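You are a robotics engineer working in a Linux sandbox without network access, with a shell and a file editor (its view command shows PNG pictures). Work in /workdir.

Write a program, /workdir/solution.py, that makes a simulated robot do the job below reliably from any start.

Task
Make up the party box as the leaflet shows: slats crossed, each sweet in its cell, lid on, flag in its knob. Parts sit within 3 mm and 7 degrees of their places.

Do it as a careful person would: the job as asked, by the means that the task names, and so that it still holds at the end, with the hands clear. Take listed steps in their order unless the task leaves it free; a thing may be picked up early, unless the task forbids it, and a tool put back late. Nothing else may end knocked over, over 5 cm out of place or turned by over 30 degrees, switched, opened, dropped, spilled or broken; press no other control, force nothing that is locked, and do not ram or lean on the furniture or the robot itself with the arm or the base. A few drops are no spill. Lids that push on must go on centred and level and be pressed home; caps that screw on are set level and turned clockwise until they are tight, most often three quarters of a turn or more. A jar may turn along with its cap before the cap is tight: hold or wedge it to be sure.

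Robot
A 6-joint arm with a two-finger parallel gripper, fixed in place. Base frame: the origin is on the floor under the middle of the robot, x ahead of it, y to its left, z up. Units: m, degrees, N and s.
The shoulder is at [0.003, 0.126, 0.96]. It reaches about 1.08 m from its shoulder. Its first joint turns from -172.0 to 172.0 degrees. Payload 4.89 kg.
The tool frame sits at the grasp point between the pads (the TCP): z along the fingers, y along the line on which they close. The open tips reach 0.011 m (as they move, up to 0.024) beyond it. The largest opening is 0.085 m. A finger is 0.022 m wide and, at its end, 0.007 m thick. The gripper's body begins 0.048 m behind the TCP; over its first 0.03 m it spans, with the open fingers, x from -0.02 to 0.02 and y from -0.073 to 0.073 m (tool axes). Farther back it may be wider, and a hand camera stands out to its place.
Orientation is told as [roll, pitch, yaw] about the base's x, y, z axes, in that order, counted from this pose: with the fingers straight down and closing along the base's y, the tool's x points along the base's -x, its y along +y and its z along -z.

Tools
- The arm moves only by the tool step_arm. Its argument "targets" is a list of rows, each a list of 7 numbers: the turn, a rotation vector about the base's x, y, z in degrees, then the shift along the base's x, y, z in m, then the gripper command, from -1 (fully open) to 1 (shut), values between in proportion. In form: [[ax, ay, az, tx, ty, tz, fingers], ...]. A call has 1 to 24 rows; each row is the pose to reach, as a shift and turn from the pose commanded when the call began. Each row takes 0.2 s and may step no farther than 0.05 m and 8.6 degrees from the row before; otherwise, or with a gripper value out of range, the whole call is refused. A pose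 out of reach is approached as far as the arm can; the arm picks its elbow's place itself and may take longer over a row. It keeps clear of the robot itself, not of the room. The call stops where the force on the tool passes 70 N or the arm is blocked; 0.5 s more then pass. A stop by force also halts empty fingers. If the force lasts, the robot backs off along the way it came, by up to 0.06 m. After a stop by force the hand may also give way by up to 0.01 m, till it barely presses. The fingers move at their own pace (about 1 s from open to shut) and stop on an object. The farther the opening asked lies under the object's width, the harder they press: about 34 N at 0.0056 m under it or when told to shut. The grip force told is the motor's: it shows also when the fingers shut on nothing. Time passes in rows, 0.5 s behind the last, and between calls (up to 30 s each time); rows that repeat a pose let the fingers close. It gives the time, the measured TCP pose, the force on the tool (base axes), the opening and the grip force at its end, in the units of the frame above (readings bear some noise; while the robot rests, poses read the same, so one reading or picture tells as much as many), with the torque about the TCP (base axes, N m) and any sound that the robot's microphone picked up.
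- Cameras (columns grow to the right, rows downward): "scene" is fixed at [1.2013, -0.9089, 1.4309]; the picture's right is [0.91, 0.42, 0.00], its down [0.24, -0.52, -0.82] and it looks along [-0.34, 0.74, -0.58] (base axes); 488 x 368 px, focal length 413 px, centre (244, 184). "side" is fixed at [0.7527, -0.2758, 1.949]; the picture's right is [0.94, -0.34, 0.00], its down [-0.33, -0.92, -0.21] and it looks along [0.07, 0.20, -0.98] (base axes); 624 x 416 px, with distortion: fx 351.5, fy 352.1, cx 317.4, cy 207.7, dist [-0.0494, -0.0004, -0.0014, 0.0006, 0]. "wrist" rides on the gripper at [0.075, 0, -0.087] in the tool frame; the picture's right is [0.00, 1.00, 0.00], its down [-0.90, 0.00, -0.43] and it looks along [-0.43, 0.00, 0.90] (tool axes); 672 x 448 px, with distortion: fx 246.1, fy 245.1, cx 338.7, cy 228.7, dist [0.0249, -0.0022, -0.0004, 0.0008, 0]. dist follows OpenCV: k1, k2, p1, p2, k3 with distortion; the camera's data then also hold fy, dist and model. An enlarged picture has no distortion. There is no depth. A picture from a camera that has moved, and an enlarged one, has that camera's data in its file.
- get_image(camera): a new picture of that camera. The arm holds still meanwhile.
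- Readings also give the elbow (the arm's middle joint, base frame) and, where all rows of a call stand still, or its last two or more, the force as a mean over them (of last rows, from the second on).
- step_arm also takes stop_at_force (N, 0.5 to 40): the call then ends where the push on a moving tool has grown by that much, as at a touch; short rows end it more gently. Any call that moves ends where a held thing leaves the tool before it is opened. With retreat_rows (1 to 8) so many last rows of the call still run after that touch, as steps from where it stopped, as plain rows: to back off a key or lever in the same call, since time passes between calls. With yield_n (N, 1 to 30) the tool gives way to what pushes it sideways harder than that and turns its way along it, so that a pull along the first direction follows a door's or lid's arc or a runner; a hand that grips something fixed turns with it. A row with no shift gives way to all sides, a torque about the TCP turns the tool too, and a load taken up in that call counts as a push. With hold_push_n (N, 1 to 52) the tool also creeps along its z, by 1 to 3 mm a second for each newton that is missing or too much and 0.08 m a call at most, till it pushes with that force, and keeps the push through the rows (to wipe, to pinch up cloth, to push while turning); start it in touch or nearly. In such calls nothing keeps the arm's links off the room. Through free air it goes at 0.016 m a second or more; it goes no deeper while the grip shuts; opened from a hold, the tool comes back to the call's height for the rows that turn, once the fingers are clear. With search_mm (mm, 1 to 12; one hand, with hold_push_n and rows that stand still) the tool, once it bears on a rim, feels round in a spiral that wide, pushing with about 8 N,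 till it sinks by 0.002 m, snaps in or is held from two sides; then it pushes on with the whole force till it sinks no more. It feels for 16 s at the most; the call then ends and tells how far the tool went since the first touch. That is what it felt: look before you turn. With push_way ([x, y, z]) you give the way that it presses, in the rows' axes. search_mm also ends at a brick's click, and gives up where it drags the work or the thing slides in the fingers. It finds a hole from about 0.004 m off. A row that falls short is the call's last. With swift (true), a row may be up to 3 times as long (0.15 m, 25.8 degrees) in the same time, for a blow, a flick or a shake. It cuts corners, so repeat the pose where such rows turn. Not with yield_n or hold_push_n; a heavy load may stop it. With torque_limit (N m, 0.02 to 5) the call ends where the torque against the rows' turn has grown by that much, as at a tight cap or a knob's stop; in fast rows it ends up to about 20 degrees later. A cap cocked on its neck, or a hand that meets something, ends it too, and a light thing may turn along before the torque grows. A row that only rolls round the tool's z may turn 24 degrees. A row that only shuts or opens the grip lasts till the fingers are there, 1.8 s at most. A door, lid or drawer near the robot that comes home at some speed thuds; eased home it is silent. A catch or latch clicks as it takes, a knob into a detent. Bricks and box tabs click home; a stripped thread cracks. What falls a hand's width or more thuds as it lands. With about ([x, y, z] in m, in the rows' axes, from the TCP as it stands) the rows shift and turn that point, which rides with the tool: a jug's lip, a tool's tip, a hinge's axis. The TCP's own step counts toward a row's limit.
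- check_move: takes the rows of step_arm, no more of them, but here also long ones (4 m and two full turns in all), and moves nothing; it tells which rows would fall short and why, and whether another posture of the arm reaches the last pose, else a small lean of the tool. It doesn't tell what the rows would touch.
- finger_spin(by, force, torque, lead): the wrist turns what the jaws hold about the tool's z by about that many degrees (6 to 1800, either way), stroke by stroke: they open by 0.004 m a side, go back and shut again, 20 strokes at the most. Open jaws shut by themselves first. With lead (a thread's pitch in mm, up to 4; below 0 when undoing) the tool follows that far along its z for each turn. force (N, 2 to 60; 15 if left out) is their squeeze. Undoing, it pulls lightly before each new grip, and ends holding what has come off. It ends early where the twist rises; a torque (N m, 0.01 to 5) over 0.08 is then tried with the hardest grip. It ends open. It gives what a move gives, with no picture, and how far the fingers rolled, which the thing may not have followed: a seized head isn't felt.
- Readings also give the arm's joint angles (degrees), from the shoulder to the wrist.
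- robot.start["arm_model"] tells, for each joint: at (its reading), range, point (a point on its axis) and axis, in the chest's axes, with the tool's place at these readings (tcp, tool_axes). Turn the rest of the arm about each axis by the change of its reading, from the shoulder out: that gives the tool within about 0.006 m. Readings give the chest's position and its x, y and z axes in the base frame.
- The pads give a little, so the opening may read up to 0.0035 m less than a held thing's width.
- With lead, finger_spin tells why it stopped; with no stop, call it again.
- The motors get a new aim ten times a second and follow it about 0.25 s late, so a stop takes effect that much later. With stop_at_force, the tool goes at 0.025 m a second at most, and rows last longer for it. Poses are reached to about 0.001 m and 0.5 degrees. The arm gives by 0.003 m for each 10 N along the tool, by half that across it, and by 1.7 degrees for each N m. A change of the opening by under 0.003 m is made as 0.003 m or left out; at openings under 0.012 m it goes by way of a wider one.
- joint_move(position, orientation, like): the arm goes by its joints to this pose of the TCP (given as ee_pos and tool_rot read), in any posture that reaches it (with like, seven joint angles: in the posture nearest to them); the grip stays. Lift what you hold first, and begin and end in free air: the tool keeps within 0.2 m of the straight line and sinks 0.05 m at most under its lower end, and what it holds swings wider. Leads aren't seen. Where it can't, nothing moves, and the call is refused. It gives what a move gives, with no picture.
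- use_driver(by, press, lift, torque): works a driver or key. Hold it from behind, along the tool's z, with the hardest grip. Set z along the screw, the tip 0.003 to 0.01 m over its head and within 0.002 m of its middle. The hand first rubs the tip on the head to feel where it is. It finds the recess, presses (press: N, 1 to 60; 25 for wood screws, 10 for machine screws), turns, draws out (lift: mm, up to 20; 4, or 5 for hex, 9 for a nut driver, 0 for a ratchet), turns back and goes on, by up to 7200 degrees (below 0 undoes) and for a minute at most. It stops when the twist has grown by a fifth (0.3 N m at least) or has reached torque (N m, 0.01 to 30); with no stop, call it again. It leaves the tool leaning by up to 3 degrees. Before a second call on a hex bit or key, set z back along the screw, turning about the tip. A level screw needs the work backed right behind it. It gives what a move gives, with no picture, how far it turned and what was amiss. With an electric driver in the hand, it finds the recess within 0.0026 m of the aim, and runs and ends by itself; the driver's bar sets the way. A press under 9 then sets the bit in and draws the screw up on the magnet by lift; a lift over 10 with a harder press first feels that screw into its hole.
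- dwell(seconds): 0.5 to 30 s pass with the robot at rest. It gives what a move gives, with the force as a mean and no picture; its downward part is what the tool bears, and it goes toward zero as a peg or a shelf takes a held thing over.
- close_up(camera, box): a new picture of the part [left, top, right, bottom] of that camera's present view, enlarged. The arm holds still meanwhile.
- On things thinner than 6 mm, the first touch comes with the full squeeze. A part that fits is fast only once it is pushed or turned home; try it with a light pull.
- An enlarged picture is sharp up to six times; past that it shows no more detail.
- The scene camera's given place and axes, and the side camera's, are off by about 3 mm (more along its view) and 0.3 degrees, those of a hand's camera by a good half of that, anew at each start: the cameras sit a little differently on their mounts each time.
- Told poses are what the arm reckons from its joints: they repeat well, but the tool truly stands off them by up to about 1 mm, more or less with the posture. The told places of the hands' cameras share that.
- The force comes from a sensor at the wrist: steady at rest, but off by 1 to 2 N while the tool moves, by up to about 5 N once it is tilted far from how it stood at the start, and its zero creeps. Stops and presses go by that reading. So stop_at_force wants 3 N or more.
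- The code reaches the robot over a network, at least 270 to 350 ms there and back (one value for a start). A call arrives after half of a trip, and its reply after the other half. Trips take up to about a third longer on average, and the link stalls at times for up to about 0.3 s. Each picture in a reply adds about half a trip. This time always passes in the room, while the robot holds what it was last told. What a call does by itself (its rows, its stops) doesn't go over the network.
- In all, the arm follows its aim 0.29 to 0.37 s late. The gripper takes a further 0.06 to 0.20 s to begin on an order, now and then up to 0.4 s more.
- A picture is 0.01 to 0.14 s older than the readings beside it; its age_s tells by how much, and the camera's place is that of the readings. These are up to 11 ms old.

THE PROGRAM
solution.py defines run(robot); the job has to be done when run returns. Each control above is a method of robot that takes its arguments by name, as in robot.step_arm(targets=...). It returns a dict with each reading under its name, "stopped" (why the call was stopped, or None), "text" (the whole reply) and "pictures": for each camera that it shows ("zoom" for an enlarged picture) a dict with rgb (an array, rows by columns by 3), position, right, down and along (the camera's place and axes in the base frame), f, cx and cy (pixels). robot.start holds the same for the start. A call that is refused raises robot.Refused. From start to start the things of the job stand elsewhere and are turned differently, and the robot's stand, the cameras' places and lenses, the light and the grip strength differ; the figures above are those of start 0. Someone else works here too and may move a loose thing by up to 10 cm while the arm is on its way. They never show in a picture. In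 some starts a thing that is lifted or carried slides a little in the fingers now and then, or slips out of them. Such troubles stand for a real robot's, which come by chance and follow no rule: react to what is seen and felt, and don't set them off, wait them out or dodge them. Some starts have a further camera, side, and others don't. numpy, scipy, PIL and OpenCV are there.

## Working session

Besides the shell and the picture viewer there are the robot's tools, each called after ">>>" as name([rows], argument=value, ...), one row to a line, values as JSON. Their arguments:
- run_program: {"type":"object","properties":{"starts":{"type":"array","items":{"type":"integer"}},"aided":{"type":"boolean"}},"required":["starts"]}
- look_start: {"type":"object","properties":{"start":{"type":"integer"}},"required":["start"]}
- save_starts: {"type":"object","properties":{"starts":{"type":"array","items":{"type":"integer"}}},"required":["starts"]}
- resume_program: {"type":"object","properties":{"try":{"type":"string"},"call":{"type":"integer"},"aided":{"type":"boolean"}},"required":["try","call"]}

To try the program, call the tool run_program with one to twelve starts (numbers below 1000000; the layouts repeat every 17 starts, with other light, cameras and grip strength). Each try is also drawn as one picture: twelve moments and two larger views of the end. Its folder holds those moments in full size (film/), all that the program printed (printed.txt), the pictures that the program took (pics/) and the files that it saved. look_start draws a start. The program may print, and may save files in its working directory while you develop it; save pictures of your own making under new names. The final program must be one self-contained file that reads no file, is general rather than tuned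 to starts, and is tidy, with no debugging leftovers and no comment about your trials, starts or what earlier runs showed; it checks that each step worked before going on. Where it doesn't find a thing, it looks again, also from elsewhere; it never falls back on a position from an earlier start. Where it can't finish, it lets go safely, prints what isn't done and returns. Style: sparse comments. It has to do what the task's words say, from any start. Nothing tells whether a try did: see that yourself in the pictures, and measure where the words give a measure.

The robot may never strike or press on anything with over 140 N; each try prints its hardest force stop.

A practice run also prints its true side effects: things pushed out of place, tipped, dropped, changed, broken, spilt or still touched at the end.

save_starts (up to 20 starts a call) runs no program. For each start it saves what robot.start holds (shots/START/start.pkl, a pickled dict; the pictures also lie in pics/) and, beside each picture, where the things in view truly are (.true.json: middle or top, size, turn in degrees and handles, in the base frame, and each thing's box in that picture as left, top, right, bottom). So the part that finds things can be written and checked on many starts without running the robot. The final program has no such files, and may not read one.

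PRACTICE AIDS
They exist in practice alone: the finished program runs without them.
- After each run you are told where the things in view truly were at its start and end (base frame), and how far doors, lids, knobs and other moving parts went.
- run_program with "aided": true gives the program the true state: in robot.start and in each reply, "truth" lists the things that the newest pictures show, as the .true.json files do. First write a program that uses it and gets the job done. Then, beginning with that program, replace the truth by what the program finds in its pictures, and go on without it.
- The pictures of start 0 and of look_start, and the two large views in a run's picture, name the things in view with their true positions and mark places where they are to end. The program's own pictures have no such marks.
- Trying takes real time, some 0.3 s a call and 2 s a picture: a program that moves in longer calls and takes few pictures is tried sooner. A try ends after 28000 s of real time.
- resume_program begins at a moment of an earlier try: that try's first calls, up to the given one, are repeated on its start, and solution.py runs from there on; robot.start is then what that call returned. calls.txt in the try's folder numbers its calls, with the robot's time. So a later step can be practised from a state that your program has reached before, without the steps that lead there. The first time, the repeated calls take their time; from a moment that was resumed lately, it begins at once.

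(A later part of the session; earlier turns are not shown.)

>>> resume_program(try="021_start0", call=388, aided=true)

```text
start 0: the program ran to its end; ended at 1789 s after 362 calls; force stops 0; side effects: sweets morango0 broken; picture: runs/031_start0/film.png
truly, at the start (base frame, m): divider slat middle [0.76, 0.165, 0.764], turned 180.0 degrees; divider slat middle [0.76, 0.205, 0.764], turned 180.0 degrees; divider slat middle [0.76, 0.245, 0.764], turned 180.0 degrees; divider slat middle [0.76, 0.285, 0.764], turned 180.0 degrees; chocolate sweet middle [0.996, -0.081, 0.756], turned -71.0 degrees; chocolate sweet middle [0.668, -0.059, 0.769], turned 89.0 degrees; chocolate sweet middle [0.833, 0.082, 0.769], turned -92.0 degrees; chocolate sweet middle [0.889, -0.318, 0.769], turned -67.0 degrees; coconut sweet middle [0.905, 0.088, 0.769], turned -165.0 degrees; coconut sweet middle [0.682, 0.006, 0.769], turned -168.0 degrees; peanut fudge middle [0.754, 0.017, 0.768], turned 59.0 degrees; peanut fudge middle [0.641, 0.125, 0.768], turned -5.0 degrees; strawberry sweet middle [0.767, 0.08, 0.769], turned -91.0 degrees; window lid middle [0.764, -0.491, 0.785], turned 87.0 degrees; little flag middle [0.71, -0.293, 0.794], turned 90.0 degrees; yellow t-shirt middle [0.512, 0.246, 0.772], its own corners (two of the hem, then the upper outer ends) [[0.591, 0.25, 0.741], [0.519, 0.242, 0.741], [0.463, 0.344, 0.741], [0.567, 0.169, 0.741]], the middle of its top edge [0.428, 0.269, 0.745], 20% lying open
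truly, at the end (base frame, m): divider slat middle [0.798, -0.131, 0.77], turned 90.0 degrees; divider slat middle [0.855, -0.131, 0.77], turned -90.0 degrees; divider slat middle [0.826, -0.103, 0.77], turned -180.0 degrees; divider slat middle [0.826, -0.159, 0.77], turned -180.0 degrees; chocolate sweet middle [0.77, -0.188, 0.775], turned 133.0 degrees; chocolate sweet middle [0.77, -0.075, 0.775], turned 57.0 degrees; chocolate sweet middle [0.882, -0.074, 0.775], turned -57.0 degrees; chocolate sweet middle [0.882, -0.186, 0.775], turned -86.0 degrees; coconut sweet middle [0.882, -0.132, 0.775], turned 142.0 degrees; coconut sweet middle [0.77, -0.131, 0.775], turned -177.0 degrees; peanut fudge middle [0.826, -0.075, 0.774], turned 56.0 degrees; peanut fudge middle [0.825, -0.186, 0.774], turned -12.0 degrees; strawberry sweet middle [0.825, -0.131, 0.775], turned -123.0 degrees; window lid middle [0.827, -0.132, 0.791], turned 90.0 degrees; little flag middle [0.829, -0.13, 0.849], turned 90.0 degrees; sweets box middle [0.826, -0.131, 0.768], turned 90.0 degrees
```

```bash
cd /workdir && grep "RES\|SETB\|Error\|lower" runs/031_start0/log.txt
```

```text
[416] RES 0 aim[1. 0.] [ 1.1  0.  -0.9][1.2 0.4] [-0.6, -1.2, 0.7] [1, 1, 1, 1] lid[-0.1  0.1] got tip [0.2 0.3] lean [1.4 0.4] mid [1.2 0.6]
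[439] RES 1 aim[0. 1.] [ 0.8  1.2 -0.8][-0.4  1.1] [0.6, -0.8, -0.1] [1, 5, 5, 5] lid[-0.2  1. ] got tip [ 0.7 -0.3] lean [-2.2  3.9] mid [-0.9  2.5]
[462] RES 2 aim[-1.  0.] [-1.8 -0.1 -1. ][-1.2  0.1] [-0.1, -0.3, 2.0] [2, 2, 2, 2] lid[-1.2  1.1] got tip [-0.3  0. ] lean [-1.4  0.3] mid [-1.3  0.3]
[485] RES 3 aim[-0. -1.] [ 0.  -1.2 -1. ][ 0.1 -1.3] [-0.2, -0.7, 0.5] [1, 5, 5, 5] lid[-1.3  0. ] got tip [0.6 0.7] lean [-2.5 -4.1] mid [-1.2 -2.3]
[508] RES 4 aim[ 1. -0.] [ 1.3 -0.4 -0.8][1.1 0.2] [-0.8, -0.9, 0.3] [1, 5, 5, 5] lid[-0.7 -0.2] got tip [-0.3 -0.4] lean [3.3 3.2] mid [2.2 2. ]
[531] RES 5 aim[0. 1.] [-0.1  1.1 -0.5][0.1 1.4] [1.7, -0.1, 0.9] [2, 2, 2, 2] lid[-0.9  0.2] got tip [0.2 0.1] lean [-0.3  2. ] mid [0.  1.6]
[554] RES 6 aim[-1.  0.] [-1.4 -0.3 -0.9][-1.4  0.1] [-0.3, 0.1, 1.7] [1, 1, 1, 1] lid[-1.6  0.1] got tip [-0.4 -0.3] lean [-1.1  0.2] mid [-1.3 -0.1]
[577] RES 7 aim[-0. -1.] [-0.5 -1.1 -0.7][ 0.  -1.2] [-1.2, 0.1, 0.9] [1, 1, 1, 1] lid[-1.6 -1.4] got tip [-0.3 -0.1] lean [-0.3 -1.3] mid [-0.6 -1.1]
[600] RES 8 aim[ 1. -0.] [ 2.  -0.4 -0.8][0.8 0.3] [0.0, -0.8, 0.7] [1, 5, 5, 5] lid[-1.1 -1.4] got tip [-0.3  0.4] lean [ 4.  -2.7] mid [ 2.7 -1.6]
[623] RES 9 aim[0. 1.] [ 0.8  1.  -1. ][-0.4  1.3] [0.4, -0.2, -0.2] [2, 5, 5, 5] lid[-0.9  0.3] got tip [ 0.7 -0.4] lean [-4.1  2.9] mid [-2.4  1.7]
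[629] SETBACK in pick it slipped out of the fingers ['flag e0.1,-0.1,0.1 y0.2 t5/5 m0.85']
[658] RES 11 aim[ 0. -1.] [ 0.3 -1.9 -0.5][ 0.1 -1. ] [-0.4, -0.9, 0.6] [1, 5, 5, 5] lid[-1.5  1.2] got tip [-0.5  1.6] lean [ 1.9 -4.7] mid [ 0.9 -1.9]
[681] RES 12 aim[ 1. -0.] [ 0.7  0.2 -1. ][1.1 0. ] [1.1, -2.2, 1.2] [1, 5, 5, 5] lid[0.3 0.5] got tip [-0.5 -0.3] lean [4.5 1.8] mid [2.8 1. ]
[704] RES 13 aim[-0.  1.] [ 0.7  1.9 -0.9][-0.1  0.7] [0.0, -0.7, 2.0] [1, 0, 0, 0] lid[-0.   1.2] got tip [0.2 0.4] lean [ 0.4 -0.1] mid [0.5 0.3]
[727] RES 14 aim[-1.  0.] [-2.1 -0.2 -0.6][-0.9  0.1] [0.4, -0.1, 0.5] [1, 2, 2, 2] lid[-1.9  1.1] got tip [-0.1  0.2] lean [-1.3 -1.3] mid [-1.1 -0.8]
[750] RES 15 aim[ 0. -1.] [-0.3 -2.3 -1. ][ 0.1 -0.8] [-0.2, -0.6, 2.3] [1, 5, 5, 5] lid[-1.7 -0.8] got tip [-0.8  1. ] lean [ 2.3 -4.6] mid [ 0.9 -2.4]
```

```bash
cd /workdir; ls; wc -l src/*; cat mk.sh; cat src/a_geo.py src/b_models.py
```

```text
__pycache__
base.py
dv.py
e1.py
e2.py
e3.py
e4.py
e5.py
e6.py
e7.py
e8.py
ed.py
fixes.pkl
g1.py
g2.py
g3.py
g4.py
geo.py
kin.py
lg.sh
logh.py
m1.png
mk.sh
mont.py
p1.py
p2.py
p3.py
p4.py
pics
res.py
runs
rv.py
s1.txt
s2.txt
shots
sim.py
solution.py
src
src_018
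start0
t1.py
t10.py
t10b.py
t11.py
t12.py
t13.py
t14.py
t15.py
t16.py
t17.py
t18.py
t19.py
t2.py
t3.py
t4.py
t5.py
t6.py
t7.py
t8.py
t9.py
v
vis.py
wrap.py
x1.py
x2.py
x3.py
x4.py
   83 src/a_geo.py
  157 src/b_models.py
  153 src/c_view.py
  139 src/d_fit.py
  307 src/e_world.py
  102 src/f_arm.py
  265 src/g_plan.py
  370 src/h_job.py
   82 src/z_dev.py
 1658 total
#!/bin/bash
cd /workdir; if [ "$1" = final ]; then cat src/[a-y]_*.py > solution.py; else cat src/*.py > solution.py; fi; python -m py_compile solution.py && wc -l solution.py
"""Makes up the party box: slats crossed, sweets in their cells, lid on, flag in its knob."""
from collections import namedtuple
from contextlib import suppress
from copy import copy
from functools import lru_cache, partial
from itertools import compress, product

import cv2
import numpy as np
from numpy.linalg import inv, norm
from scipy.spatial import ConvexHull
from scipy.spatial.transform import Rotation

X, Y, Z = np.eye(3)
RNG = np.random.default_rng(0)


class Setback(Exception):
    """A step did not work; the scene has to be looked at afresh."""


# ---------------------------------------------------------------- poses (4 x 4 matrices)

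def pose(R, p=(0, 0, 0)):
    T = np.eye(4)
    T[:3, :3], T[:3, 3] = R, p
    return T


def shift(x=0.0, y=0.0, z=0.0):
    return pose(np.eye(3), (x, y, z))


def spin(vector):
    return cv2.Rodrigues(np.array(vector, float))[0]


def turn(axis, degrees):
    return pose(spin(axis * np.radians(degrees)))


def at(T, point):
    return pose(T[:3, :3], point)


def apply(T, points):
    return points @ T[:3, :3].T + T[:3, 3]


def spread(poses, points):
    """The points at each of the poses."""
    return points @ poses[:, :3, :3].transpose(0, 2, 1) + poses[:, None, :3, 3]


def unit(v):
    return v / np.maximum(norm(v, axis=-1, keepdims=True), 1e-12)


def angle(a, b):
    return np.degrees(np.arccos(np.clip(a @ b, -1, 1)))


def heading(v):
    return np.degrees(np.arctan2(v[1], v[0]))


def wrap(degrees, period=360):
    return (degrees + period / 2) % period - period / 2


def level(T):
    return at(turn(Z, heading(T[:3, 0])), T[:3, 3])


DOWN = turn(Y, 180)


@lru_cache(maxsize=4096)
def hand(yaw, tilt=0.0):
    """Tool orientation: fingers down, then tilted about the closing axis (camera sinks if tilt > 0)."""
    return turn(Z, yaw) @ turn(Y, -tilt) @ DOWN


# ---------------------------------------------------------------- shapes

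class Part:
    """A convex solid that shows the given colours (none: clear)."""

    def __init__(self, points, colours=''):
        self.points, self.colours = np.array(points, float), tuple(colours.split())
        self.contents = ()
        self.centre = self.points.mean(0)
        self.hull = hull = ConvexHull(self.points)
        self.planes = np.unique(hull.equations.round(7), axis=0)
        edges = [(np.delete(hull.simplices[f], k), (f, g))
                 for f in range(len(hull.simplices)) for k, g in enumerate(hull.neighbors[f])
                 if g > f and hull.equations[f, :3] @ hull.equations[g, :3] < .9999]
        self.ends = self.points[np.array([e for e, _ in edges])]
        self.sides = np.array([s for _, s in edges])
        self.beads = np.unique(self.wire(.004).round(5), axis=0)

    def distance(self, points):
        heights = points @ self.planes[:, :3].T + self.planes[:, 3]
        if len(self.planes) == 6:
            return norm(np.maximum(heights, 0), axis=1) + np.minimum(heights.max(1), 0)
        return heights.max(1)

    def entry(self, eye, rays):
        """How far along each ray from the eye the solid begins; inf for a miss."""
        height = self.planes[:, :3] @ eye + self.planes[:, 3]
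        rate = rays @ self.planes[:, :3].T
        t = -height / np.where(abs(rate) < 1e-12, 1e-12, rate)
        first, last = np.where(rate < 0, t, 0).max(1), np.where(rate >= 0, t, np.inf).min(1)
        return np.where(first < last, first, np.inf)

    def outline(self, eye, step):
        """Points on the silhouette, about step radians apart, and the outward normals there."""
        facing = self.hull.equations @ np.append(eye, 1) > 0
        ends = self.ends[facing[self.sides[:, 0]] != facing[self.sides[:, 1]]]
        across = np.cross(unit(ends[:, 0] - eye), unit(ends[:, 1] - eye))
        marks = np.append(0, np.cumsum(norm(across, axis=1)))
        count = int(np.clip(marks[-1] / step, 8, 120)) if len(ends) else 0
        s = (np.arange(count) + .5) * marks[-1] / max(count, 1)
        k = np.searchsorted(marks, s) - 1
        points = ends[k, 0] + (ends[k, 1] - ends[k, 0]) * ((s - marks[k]) / np.diff(marks)[k])[:, None]
        normals = unit(across[k])
        return points, normals * np.sign(((points - self.centre) * normals).sum(1))[:, None]

    def wire(self, step):
        return np.vstack([np.linspace(a, b, int(norm(b - a) / step) + 2) for a, b in self.ends])

    def scatter(self, count):
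        corners = self.points[self.hull.simplices]
        area = norm(np.cross(corners[:, 1] - corners[:, 0], corners[:, 2] - corners[:, 0]), axis=1)
        k = RNG.choice(len(area), count, p=area / area.sum())
        return np.einsum('ni,nij->nj', RNG.dirichlet([1, 1, 1], count), corners[k]), self.hull.equations[k, :3]


def block(xs, ys, zs, colours='', T=np.eye(4)):
    return Part(apply(T, np.array(list(product(xs, ys, zs)))), colours)


def lathe(profile, colours, sides=20):
    angles = np.arange(sides) * 2 * np.pi / sides
    return Part([(r * np.cos(a), r * np.sin(a), z) for r, z in profile for a in angles], colours)


def ring(inner, outer, zs, colours):
    return [block((inner, outer), (-outer, outer), zs, colours, turn(Z, a)) for a in (0, 90, 180, 270)]


def both(half):
    return -half, half


def sweet(cup, filling):
    if filling == 'fudge':
        body = lathe([(.0154, -.012), (.0154, .0155)], filling)
    else:
        body = lathe([(.0158 * np.cos(a), .0006 + .0158 * np.sin(a)) for a in np.linspace(-.6, 1.45, 9)], filling)
    case = lathe([(.0135, -.017), (.0186, -.003)], cup)
    case.contents = body.colours
    return [body, case]


LEAFLET_TOP, LEAFLET_LEAN = (-.048, 0, .265), 28.6
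LEVEL_KINDS = ('box', 'leaflet')
SHAPES = {
    'board': [block((-.16, .1627), both(.437), (-.0001, 0), 'teal'), block(both(.165), both(.44), (-.012, 0))],
    'box': [block(both(.0962), both(.0962), (0, .0055), 'wood')]
           + ring(.084, .0892, (.0055, .029), 'wood') + ring(.084, .0873, (.029, .032), 'wood'),
    'slat': [block(both(.0835), both(.0015), (-.012, 0), 'yellow')]
            + [block(xs, both(.0015), (0, .012), 'yellow') for xs in ((-.0835, -.0302), both(.0258), (.0302, .0835))],
    'chocolate': sweet('yellow', 'dark'),
    'coconut': sweet('blue', 'white'),
    'strawberry': sweet('white', 'pink'),
    'fudge': sweet('red', 'fudge'),
    'lid': [lathe([(.012, .0445), (.012, .0675)], 'wood'), block(both(.094), both(.094), (.042, .0445))]
           + ring(.0905, .094, (0, .043), 'wood red blue green orange')
           + ring(.0939, .0941, (.014, .030), 'red blue green orange'),
    'flag': [Part([(s * x, y, z) for x, z in ((0, .0815), (.017, .0815), (.017, .0405), (0, .0532)) for y in both(.0021)], 'red')
             for s in (-1, 1)]
            + [lathe([(.002, 0), (.002, .054)], 'wood', 8), block(both(.0187), both(.0019), (.0815, .085), 'wood')],
    'stand': [lathe([(.014, 0), (.014, .018)], 'wood fudge')],
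    'rack': [block((x - .006, x + .006), both(.009), (-.012, -.0045), 'wood') for x in both(.065)],
    'leaflet': [block(both(.0015), both(.21), (-.296, 0), 'paper', shift(*LEAFLET_TOP) @ turn(Y, -LEAFLET_LEAN)),
                block(both(.0965), both(.21), (0, .005))],
}


def fingertip(width):
    """How far the fingertips reach beyond the TCP at this opening."""
    return np.sqrt(.057 ** 2 - (width / 2 - .005) ** 2) - .0317


@lru_cache(maxsize=None)
def gripper(width):
    h, t = width / 2, fingertip(width)
    finger = ([(.011, y, z) for y in (h, h + .0066) for z in (t, t - .0375)],
              [(.007, h + .005, t - .006), (.007, h + .011, t - .006), (.0135, h + .031, t - .048), (.0135, h + .001, t - .042)],
              [(.0135, h + .032, t - .048), (.0195, h + .001, t - .04), (.0195, .008, -.075), (.0135, .071, -.085), (.0135, .06, -.095)])
    parts = [Part([(a * x, s * y, z) for x, y, z in link for a in (-1, 1)], 'dark') for link in finger for s in (-1, 1)]
    body = Part([(a * x, s * y, z) for x, y, z in ((.032, .02, -.0625), (.03, .042, -.08), (.0375, .03, -.14))
                 for a in (-1, 1) for s in (-1, 1)], 'dark')
    camera = Part(lathe([(.016, -.03), (.033, -.012), (.033, .012), (.016, .03)], '', 8).points + (.078, 0, -.098))
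    return parts + [body, camera]


class Thing:
    def __init__(self, kind, T, parts=None):
        self.kind, self.T, self.parts = kind, T, parts or SHAPES[kind]
        self.corners = np.vstack([part.points for part in self.parts])
        self.low, self.high = self.corners.min(0), self.corners.max(0)
        self.middle = (self.low + self.high) / 2
        self.radius = norm(self.corners - self.middle, axis=1).max()
        self.match = self.notches = 0.0
        self.inspected, self.nudges = False, 0

    @property
    def p(self):
        return self.T[:3, 3]

    @property
    def tilt(self):
        return angle(self.T[:3, 2], Z)

    @property
    def beads(self):
        return np.vstack([part.beads for part in self.parts])

    def distance(self, points, within=.02):
        """Distance of the points from the surface; beyond `within` only a lower bound."""
        local = apply(inv(self.T), points)
        gap = np.maximum(self.low - local, local - self.high).max(-1)
        near = gap < within
        if near.any():
            gap[near] = np.min([part.distance(local[near]) for part in self.parts], axis=0)
        return gap
```

```bash
cd /workdir; cat src/h_job.py
```

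```text
# ---------------------------------------------------------------- the job

STEPS = [(0, 1), (2, 3), (4, 5, 6, 7), (8, 9), (10, 11, 12), (LID,), (FLAG,)]
TOLERANCE = {'slat': .003, 'lid': .003, 'flag': .0025, **{kind: .0018 for kind in CELLS}}
PLAY = {'slat': (.001, .0002, .004, .3, 1.5, .2), 'lid': (.002, .0003, .004, 1, 3, 2), 'flag': (.001, .0003, .004, 1, 2, 1)}
TOUCH = {'slat': 8, 'lid': 12, 'flag': 4}
TRIES = {'slat': (0,), 'flag': (0, .0015, -.0015, .003, -.003)}
ASIDES = [(-.03, -.49), (-.06, -.49), (-.03, -.42), (-.03, -.25)]


class Job:
    def __init__(self, robot):
        self.robot, self.arm = robot, Arm(robot)
        self.world = self.home = None
        self.surveys, self.complete, self.reviewed = 0, True, False

    # Looking

    def view(self):
        return self.world.screen(self.arm.view())

    def confirm(self, thing, view, needed=PLAUSIBLE):
        seen = fit(copy(thing), [view], self.world.around(thing), (.003, .003, .0002, 0, 0, 2), reaches=(6, 3, 2))
        if seen.match < needed or norm(seen.p - thing.p) > .004:
            raise Setback(f'the {thing.kind} has moved')

    def look(self, things):
        views = []
        for _ in range(2):
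            self.travel(viewpoint(self.world, things, self.arm.aim, views), WIDEST)
            views.append(self.view())
        return views

    def measure(self, things, views):
        for thing in things:
            if self.world.measure(thing, views).match < PLAUSIBLE:
                raise Setback(f'the {thing.kind} is not where it was')
            thing.inspected = True

    def inspect(self, thing):
        if thing in self.world.boxed():
            return self.inspect_box([thing])
        self.measure([thing], self.look([thing]))

    def inspect_box(self, things):
        """Measures the box and these things in it from close by."""
        views = self.look(things + self.world.all('box'))
        self.world.track_box(views)
        self.measure(things, views)

    def find_board(self):
        for _ in range(3):
            board = find_board([View(self.robot.get_image(camera='scene')['pictures']['scene'])])
            board = board or find_board([self.arm.view()])
            if board:
                return board
            self.arm.move(at(hand(RNG.uniform(-30, 30), 15), (.55, RNG.uniform(-.3, .1), 1.12)))
        raise Setback('the board is not in sight')

    def survey(self):
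        """Finds everything from above; later surveys look from other places as well."""
        arm = self.arm
        if not self.world:
            arm.move(at(arm.aim, (*arm.aim[:2, 3], 1.12)))
            self.world = World(self.find_board())
        world, views = self.world, []
        for x, y, z, yaw, tilt in ((-.09, .33, .34, 0, 8), (-.09, 0, .34, 0, 8), (-.09, -.3, .34, 0, 8),
                                   (-.04, -.1, .31, 90, 0), (0, .15, .31, -90, 0)):
            vary = RNG.uniform(-1, 1, 3) * (self.surveys > 0)
            tool = world.board.T @ shift(x + .04 * vary[0], y + .06 * vary[1], z) @ hand(yaw + 30 * vary[2], tilt)
            while not links(tool[None])[0][0]:
                tool = shift(*.02 * unit((BASE - tool[:3, 3]) * (1, 1, 0))) @ tool
            self.travel(tool, WIDEST)
            views.append(arm.view())
        self.surveys += 1
        world.survey(views)
        if not world.one('box') or not world.one('leaflet'):
            world.things = []
            raise Setback('the box or the leaflet is not in sight')
        complete, self.complete = self.complete, len(world.things) == sum(COUNTS.values())
        if complete and not self.complete:
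            raise Setback('not everything is in sight')
        if self.home is None:
            self.home = world.one('leaflet').T
        if arm.mount is MOUNT:
            self.calibrate()
        self.inspect_box([t for t in world.boxed() if t.kind in ('lid', 'flag') or not world.covered()])

    def calibrate(self):
        """Finds the camera's mount from the fingers, seen against the box's floor, and then the board's height."""
        arm, world, box = self.arm, self.world, self.world.one('box')
        self.travel(viewpoint(world, [box], hand(0), []), WIDEST)
        view = arm.view()
        pads = view.project(apply(arm.T, np.array(list(product(both(.011), both(.052), (-.026, .014))))))
        middle, half = (pads.min(0) + pads.max(0)) / 2, .56 * np.ptp(pads[:, 0]) * view.size / view.size[0]
        mount, quality = calibrated(arm.view([int(v) for v in (*middle - half, *middle + half)]), arm.T)
        arm.mount = mount if quality > .5 else MOUNT.copy()
        views = self.look([box])
        if fit(box, views, world.things, (.005, .005, .005, 0, 0, 3), reaches=(12, 6, 4, 2, 2), blur=0).match > SURE:
            lift = shift(0, 0, box.p[2] - world.board.p[2])
            for thing in (world.board, *world.around(box)):
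                thing.T = lift @ thing.T

    # Moving things

    def travel(self, tool, opening=None):
        arm = self.arm
        load = arm.load and (arm.load, arm.grip)
        first, middle, second = route(self.world, arm.aim, tool, max(arm.width, opening or 0), load)
        arm.opening = opening or arm.opening
        if not arm.move(first, first, middle, second, second, tool) or norm((arm.T - tool)[:3, 3]) > .005:
            raise Setback('the arm did not get there')

    def raised(self, tool):
        """The tool lifted so that its load clears what lies on the table."""
        load = self.arm.load
        gap = self.world.table + CRUISE - lowest(tool @ self.arm.grip, load.parts)
        return shift(0, 0, .008 if load.kind == 'leaflet' else max(gap, .03)) @ tool

    def lower(self, tool, touch, beyond):
        """Goes down till it bears; tells how far above the goal that was."""
        self.arm.move(shift(0, 0, -beyond) @ tool, step=.004, touch=touch)
        return self.arm.T[2, 3] - tool[2, 3]

    def release(self, opening, pat=None):
        """Lets go and draws back; a pat between the fingertips first sets the thing straight."""
        arm = self.arm
        if arm.load:
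            arm.load.T, arm.load = arm.T @ arm.grip, None
        for width in (opening, pat, opening) if pat else (opening,):
            arm.fingers(width)
        arm.move(shift(0, 0, .015) @ arm.aim @ shift(0, 0, -.04), step=.012)

    def pick(self, thing, grasp):
        arm, tool = self.arm, grasp.tool
        self.travel(tool @ shift(0, 0, -STANDOFF), grasp.opening)
        if thing.kind != 'leaflet':
            self.confirm(thing, self.view())
        arm.move(tool @ shift(0, 0, -.035))
        arm.move(tool, step=.006, touch=5)
        if norm((arm.T - tool)[:3, 3]) > .003 or not arm.clasp(grasp.width, thing.kind == 'strawberry'):
            self.release(grasp.opening)
            raise Setback(f'the {thing.kind} could not be gripped')
        grip = inv(arm.T) @ tool @ grasp.grip
        arm.load, arm.grip = thing, at(grasp.grip, grip[:3, 3] + Y * (grasp.grip - grip)[1, 3])
        arm.move(self.raised(arm.aim), step=.01)

    def sight(self, seat):
        """Measures the load in the fingers and where it is to go."""
        arm, world, thing = self.arm, self.world, self.arm.load
        thing.T = arm.T @ arm.grip
        view = self.view()
        if thing.kind in PLAY and fit(thing, [view], world.around(), PLAY[thing.kind], arm.T).match > PLAUSIBLE:
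            arm.grip = inv(arm.T) @ thing.T
        thing.T = arm.T @ arm.grip
        if seat == FLAG:
            if fit(world.one('lid'), [view], world.around(), (.002, .002, .0002, 0, 0, 1)).match < PLAUSIBLE:
                raise Setback('the lid is not where it was')
        elif seat is not None:
            self.confirm(world.one('box'), view, THROUGH_GLASS if seat == LID else PLAUSIBLE)

    def toe_in(self, tool):
        """Hooks one end of the slat into its groove and draws it against the wall; returns the tool's goal."""
        slat = tool @ self.arm.grip
        ways = []
        for toe in (-tool[:3, 0], tool[:3, 0]):
            frame = at(turn(Z, heading(slat[:3, 0] * np.sign(slat[:3, 0] @ toe))), slat[:3, 3])
            ways.append(np.array([frame @ shift(x, 0, z) @ turn(Y, pitch) @ inv(frame) @ tool for x, z, pitch in (
                (-.003, .036, 4), (-.003, .028, 4), (.002, .028, 4), (.002, .028, 4), (.0015, .022, 0), (.001, .015, 0), (.001, 0, 0))]))
        way = max(ways, key=lambda way: links(way)[0].sum())
        self.arm.move(*way[:-1], step=.004)
        return way[-1]

    def seat(self, plan):
        arm, world, kind, number = self.arm, self.world, plan.thing.kind, plan.goal.seat
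        turned = at(inv(world.seat(number)) @ plan.goal.T, (0, 0, 0))
        for aside in TRIES.get(kind, (0, 0, 0)):
            self.travel(self.raised(world.seat(number) @ turned @ inv(arm.grip)))
            self.sight(number)
            tool = world.seat(number) @ turned @ inv(arm.grip)
            tool = shift(*aside * np.cross(Z, tool[:3, 1])) @ tool
            self.travel(self.raised(tool))
            if kind in CELLS:
                if self.lower(above_cells(world, tool, plan.grasp.width, -.005), 4, 0) < .009:
                    return self.release(max(plan.grasp.width, arm.width) + .003, pat=.026)
            elif self.lower(self.toe_in(tool) if kind == 'slat' else tool, TOUCH[kind], .004) < (.01 if kind == 'flag' else .006):
                return self.release(plan.grasp.opening)
            arm.move(self.raised(tool), step=.008)
        raise Setback(f'the {kind} does not go in')

    def set_down(self, T, opening):
        arm = self.arm
        self.travel(self.raised(T @ inv(arm.grip)))
        if arm.load.kind in PLAY:
            self.sight(None)
        self.lower(T @ inv(arm.grip), 10 if arm.load.kind == 'slat' else 4, .002)
        self.release(opening)

    def stand_up(self, slat, T, edge):
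        """Leans the slat on the board's edge and pushes its foot till it is nearly upright."""
        arm = self.arm
        self.travel(self.raised(T @ inv(arm.grip)))
        self.lower(T @ inv(arm.grip), 4, 0)
        self.release(.028)
        slat.T = edge @ shift(-.002, 0, .012) @ turn(Y, -21) @ at(inv(edge) @ T, (0, 0, 0))
        tools = pushes(edge)
        tool = tools[np.argmax(access(self.world, tools, .06, [slat]))]
        behind = shift(*-.0122 * edge[:3, 0]) @ tool
        self.travel(shift(0, 0, STANDOFF) @ behind, .06)
        if arm.move(behind, step=.008, touch=5):
            arm.move(tool, step=.002)
            arm.move(behind, step=.006)
        arm.move(shift(0, 0, STANDOFF) @ behind, step=.012)

    def centre(self, sweet):
        """Eases a sweet to the middle of its cell with the fingertips."""
        arm, world = self.arm, self.world
        width = .028 if sweet.kind == 'fudge' else .017
        opening = .036 + 2 * norm((sweet.p - world.cell(sweet))[:2])
        tools = nudges(world, sweet, width)
        free = np.flatnonzero(access(world, tools, opening, [sweet]) > CLEAR)
        sweet.nudges += 1
        if len(free):
            self.travel(shift(0, 0, .03) @ tools[free[0]], opening)
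            if self.lower(tools[free[0]], 4, 0) < .002:
                arm.fingers(width)
            self.release(opening)
            self.inspect_box([sweet])

    def carry_out(self, plan):
        thing, grasp, goal = plan.thing, plan.grasp, plan.goal
        self.pick(thing, grasp)
        self.reviewed &= thing.kind not in ('slat', *CELLS)
        thing.nudges = 0
        for other in self.world.things:
            other.inspected = False
        try:
            if isinstance(goal.seat, int):
                self.seat(plan)
            elif goal.seat is None:
                self.set_down(goal.T, grasp.opening)
            else:
                self.stand_up(thing, goal.T, goal.seat)
        except Setback:
            if self.arm.load:
                self.set_down(grasp.tool @ grasp.grip, grasp.opening)
            raise
        if isinstance(goal.seat, int):
            thing.T = at(thing.T, self.world.seat(goal.seat)[:3, 3])
        self.inspect(thing)

    # Deciding

    def take_stock(self):
        """Notes which seats are filled; returns the things in them."""
        world = self.world
        occupants = {number: world.occupant(number, TOLERANCE[kind], number in world.done) for number, (kind, _) in enumerate(SEATS)}
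        world.done = {number for number, thing in occupants.items() if thing}
        return list(occupants.values())

    def plan_for(self, thing, mode, seats):
        world, now = self.world, self.arm.aim
        if mode == 'seat':
            own = [number for number in seats if SEATS[number][0] == thing.kind]
            possible = own and (thing.kind not in CELLS or thing.tilt < 4)
            return possible and best_plan(world, thing, partial(seat_goals, world, thing, own), now)
        if mode == 'upright':
            if thing.kind not in ('slat', *CELLS):
                return None
            spots = (leaning_sites if thing.kind == 'slat' else free_spots)(world, thing)
            return best_plan(world, thing, partial(upright_goals, thing, spots, min(seats) < 2), now)
        standing = thing.kind == 'slat' and abs(thing.tilt - 90) > 60
        if standing and not thing.inspected:
            return None
        goals = parking_goals(thing, [(0, thing.T @ turn(X, 35 * standing))], free_spots(world, thing))
        return best_plan(world, thing, lambda grasp: goals, now)

    def leaflet_plan(self, T):
        return best_plan(self.world, self.world.one('leaflet'), lambda grasp: [Goal(0, shift(0, 0, .001) @ T, None)], self.arm.aim)

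    def choose(self, things, seats):
        """The next move: straight to a seat if possible, else one that prepares for it; the leaflet makes way if it must."""
        leaflet = self.world.one('leaflet')
        here = leaflet.T
        places = [here] + [T for T in [self.home] + [self.home @ shift(*aside) for aside in ASIDES] if norm((T - here)[:3, 3]) > .02]
        for mode, place in product(('seat', 'upright', 'move'), places):
            leaflet.T, plans = place, []
            for thing in sorted(things, key=lambda t: not t.inspected):
                plan = self.plan_for(thing, mode, seats)
                plans += [plan] if plan else []
                if plan and (plan.cost < EASY or thing.inspected or place is not here):
                    break
            leaflet.T = here
            plan = min(plans, key=lambda plan: plan.cost, default=None)
            plan = plan if plan is None or place is here else self.leaflet_plan(place)
            if plan:
                return plan

    def restore_leaflet(self):
        for _ in range(3):
            leaflet = self.world and self.world.one('leaflet')
            if not leaflet or norm(leaflet.p - self.home[:3, 3]) < .02:
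                return
            self.inspect(leaflet)
            plan = self.leaflet_plan(self.home)
            if plan:
                self.carry_out(plan)
        raise Setback('the leaflet is not back in its place')

    def advance(self):
        """Does the next thing that is needed; false once every seat is filled."""
        world = self.world
        seated = self.take_stock()
        seats = next((set(step) - world.done for step in STEPS if set(step) - world.done), None)
        if not seats:
            return False
        strays = [t for t in world.boxed() if t not in seated]
        askew = [t for t in strays if world.cell(t) is not None and norm((t.p - world.cell(t))[:2]) > .0015 and t.nudges < 4]
        loose = [t for t in world.things if t not in seated and t.kind in {SEATS[number][0] for number in seats}]
        if askew:
            self.centre(askew[0])
        elif LID in seats and not (self.reviewed or strays):
            self.inspect_box(world.boxed())
            self.reviewed = True
        elif strays or loose:
            plan = self.choose(strays or loose, seats)
            thing = plan.thing if plan else min(strays or loose, key=lambda t: t.inspected)
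            if not thing.inspected:
                self.inspect(thing)
            elif plan:
                self.carry_out(plan)
            else:
                raise Setback(f'no way to move the {thing.kind}')
        else:
            raise Setback(f'no {SEATS[min(seats)][0]} in sight')
        return True

    def work(self):
        self.survey()
        for _ in range(80):
            if not self.advance():
                return self.restore_leaflet()
        raise Setback('it takes too many moves')

    def back_off(self):
        """Lets go of anything still held, once it bears, and rises."""
        arm = self.arm
        if arm.load:
            self.lower(shift(0, 0, -.3) @ arm.aim, 4, 0)
            self.release(arm.width + .015)
        arm.move(shift(0, 0, np.clip(1.1 - arm.aim[2, 3], 0, .05)) @ arm.aim, step=.015)


def run(robot):
    job = Job(robot)
    for _ in range(24):
        try:
            job.work()
            break
        except (Setback, robot.Refused) as trouble:
            print('Starting over from what is there:', trouble)
            job.back_off()
    else:
        with suppress(Setback, robot.Refused):
            job.restore_leaflet()
    job.back_off()
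    missing = [kind for number, (kind, _) in enumerate(SEATS) if not job.world or number not in job.world.done]
    print('Not done: ' + ', '.join(missing) if missing else 'The party box is made up.')
```

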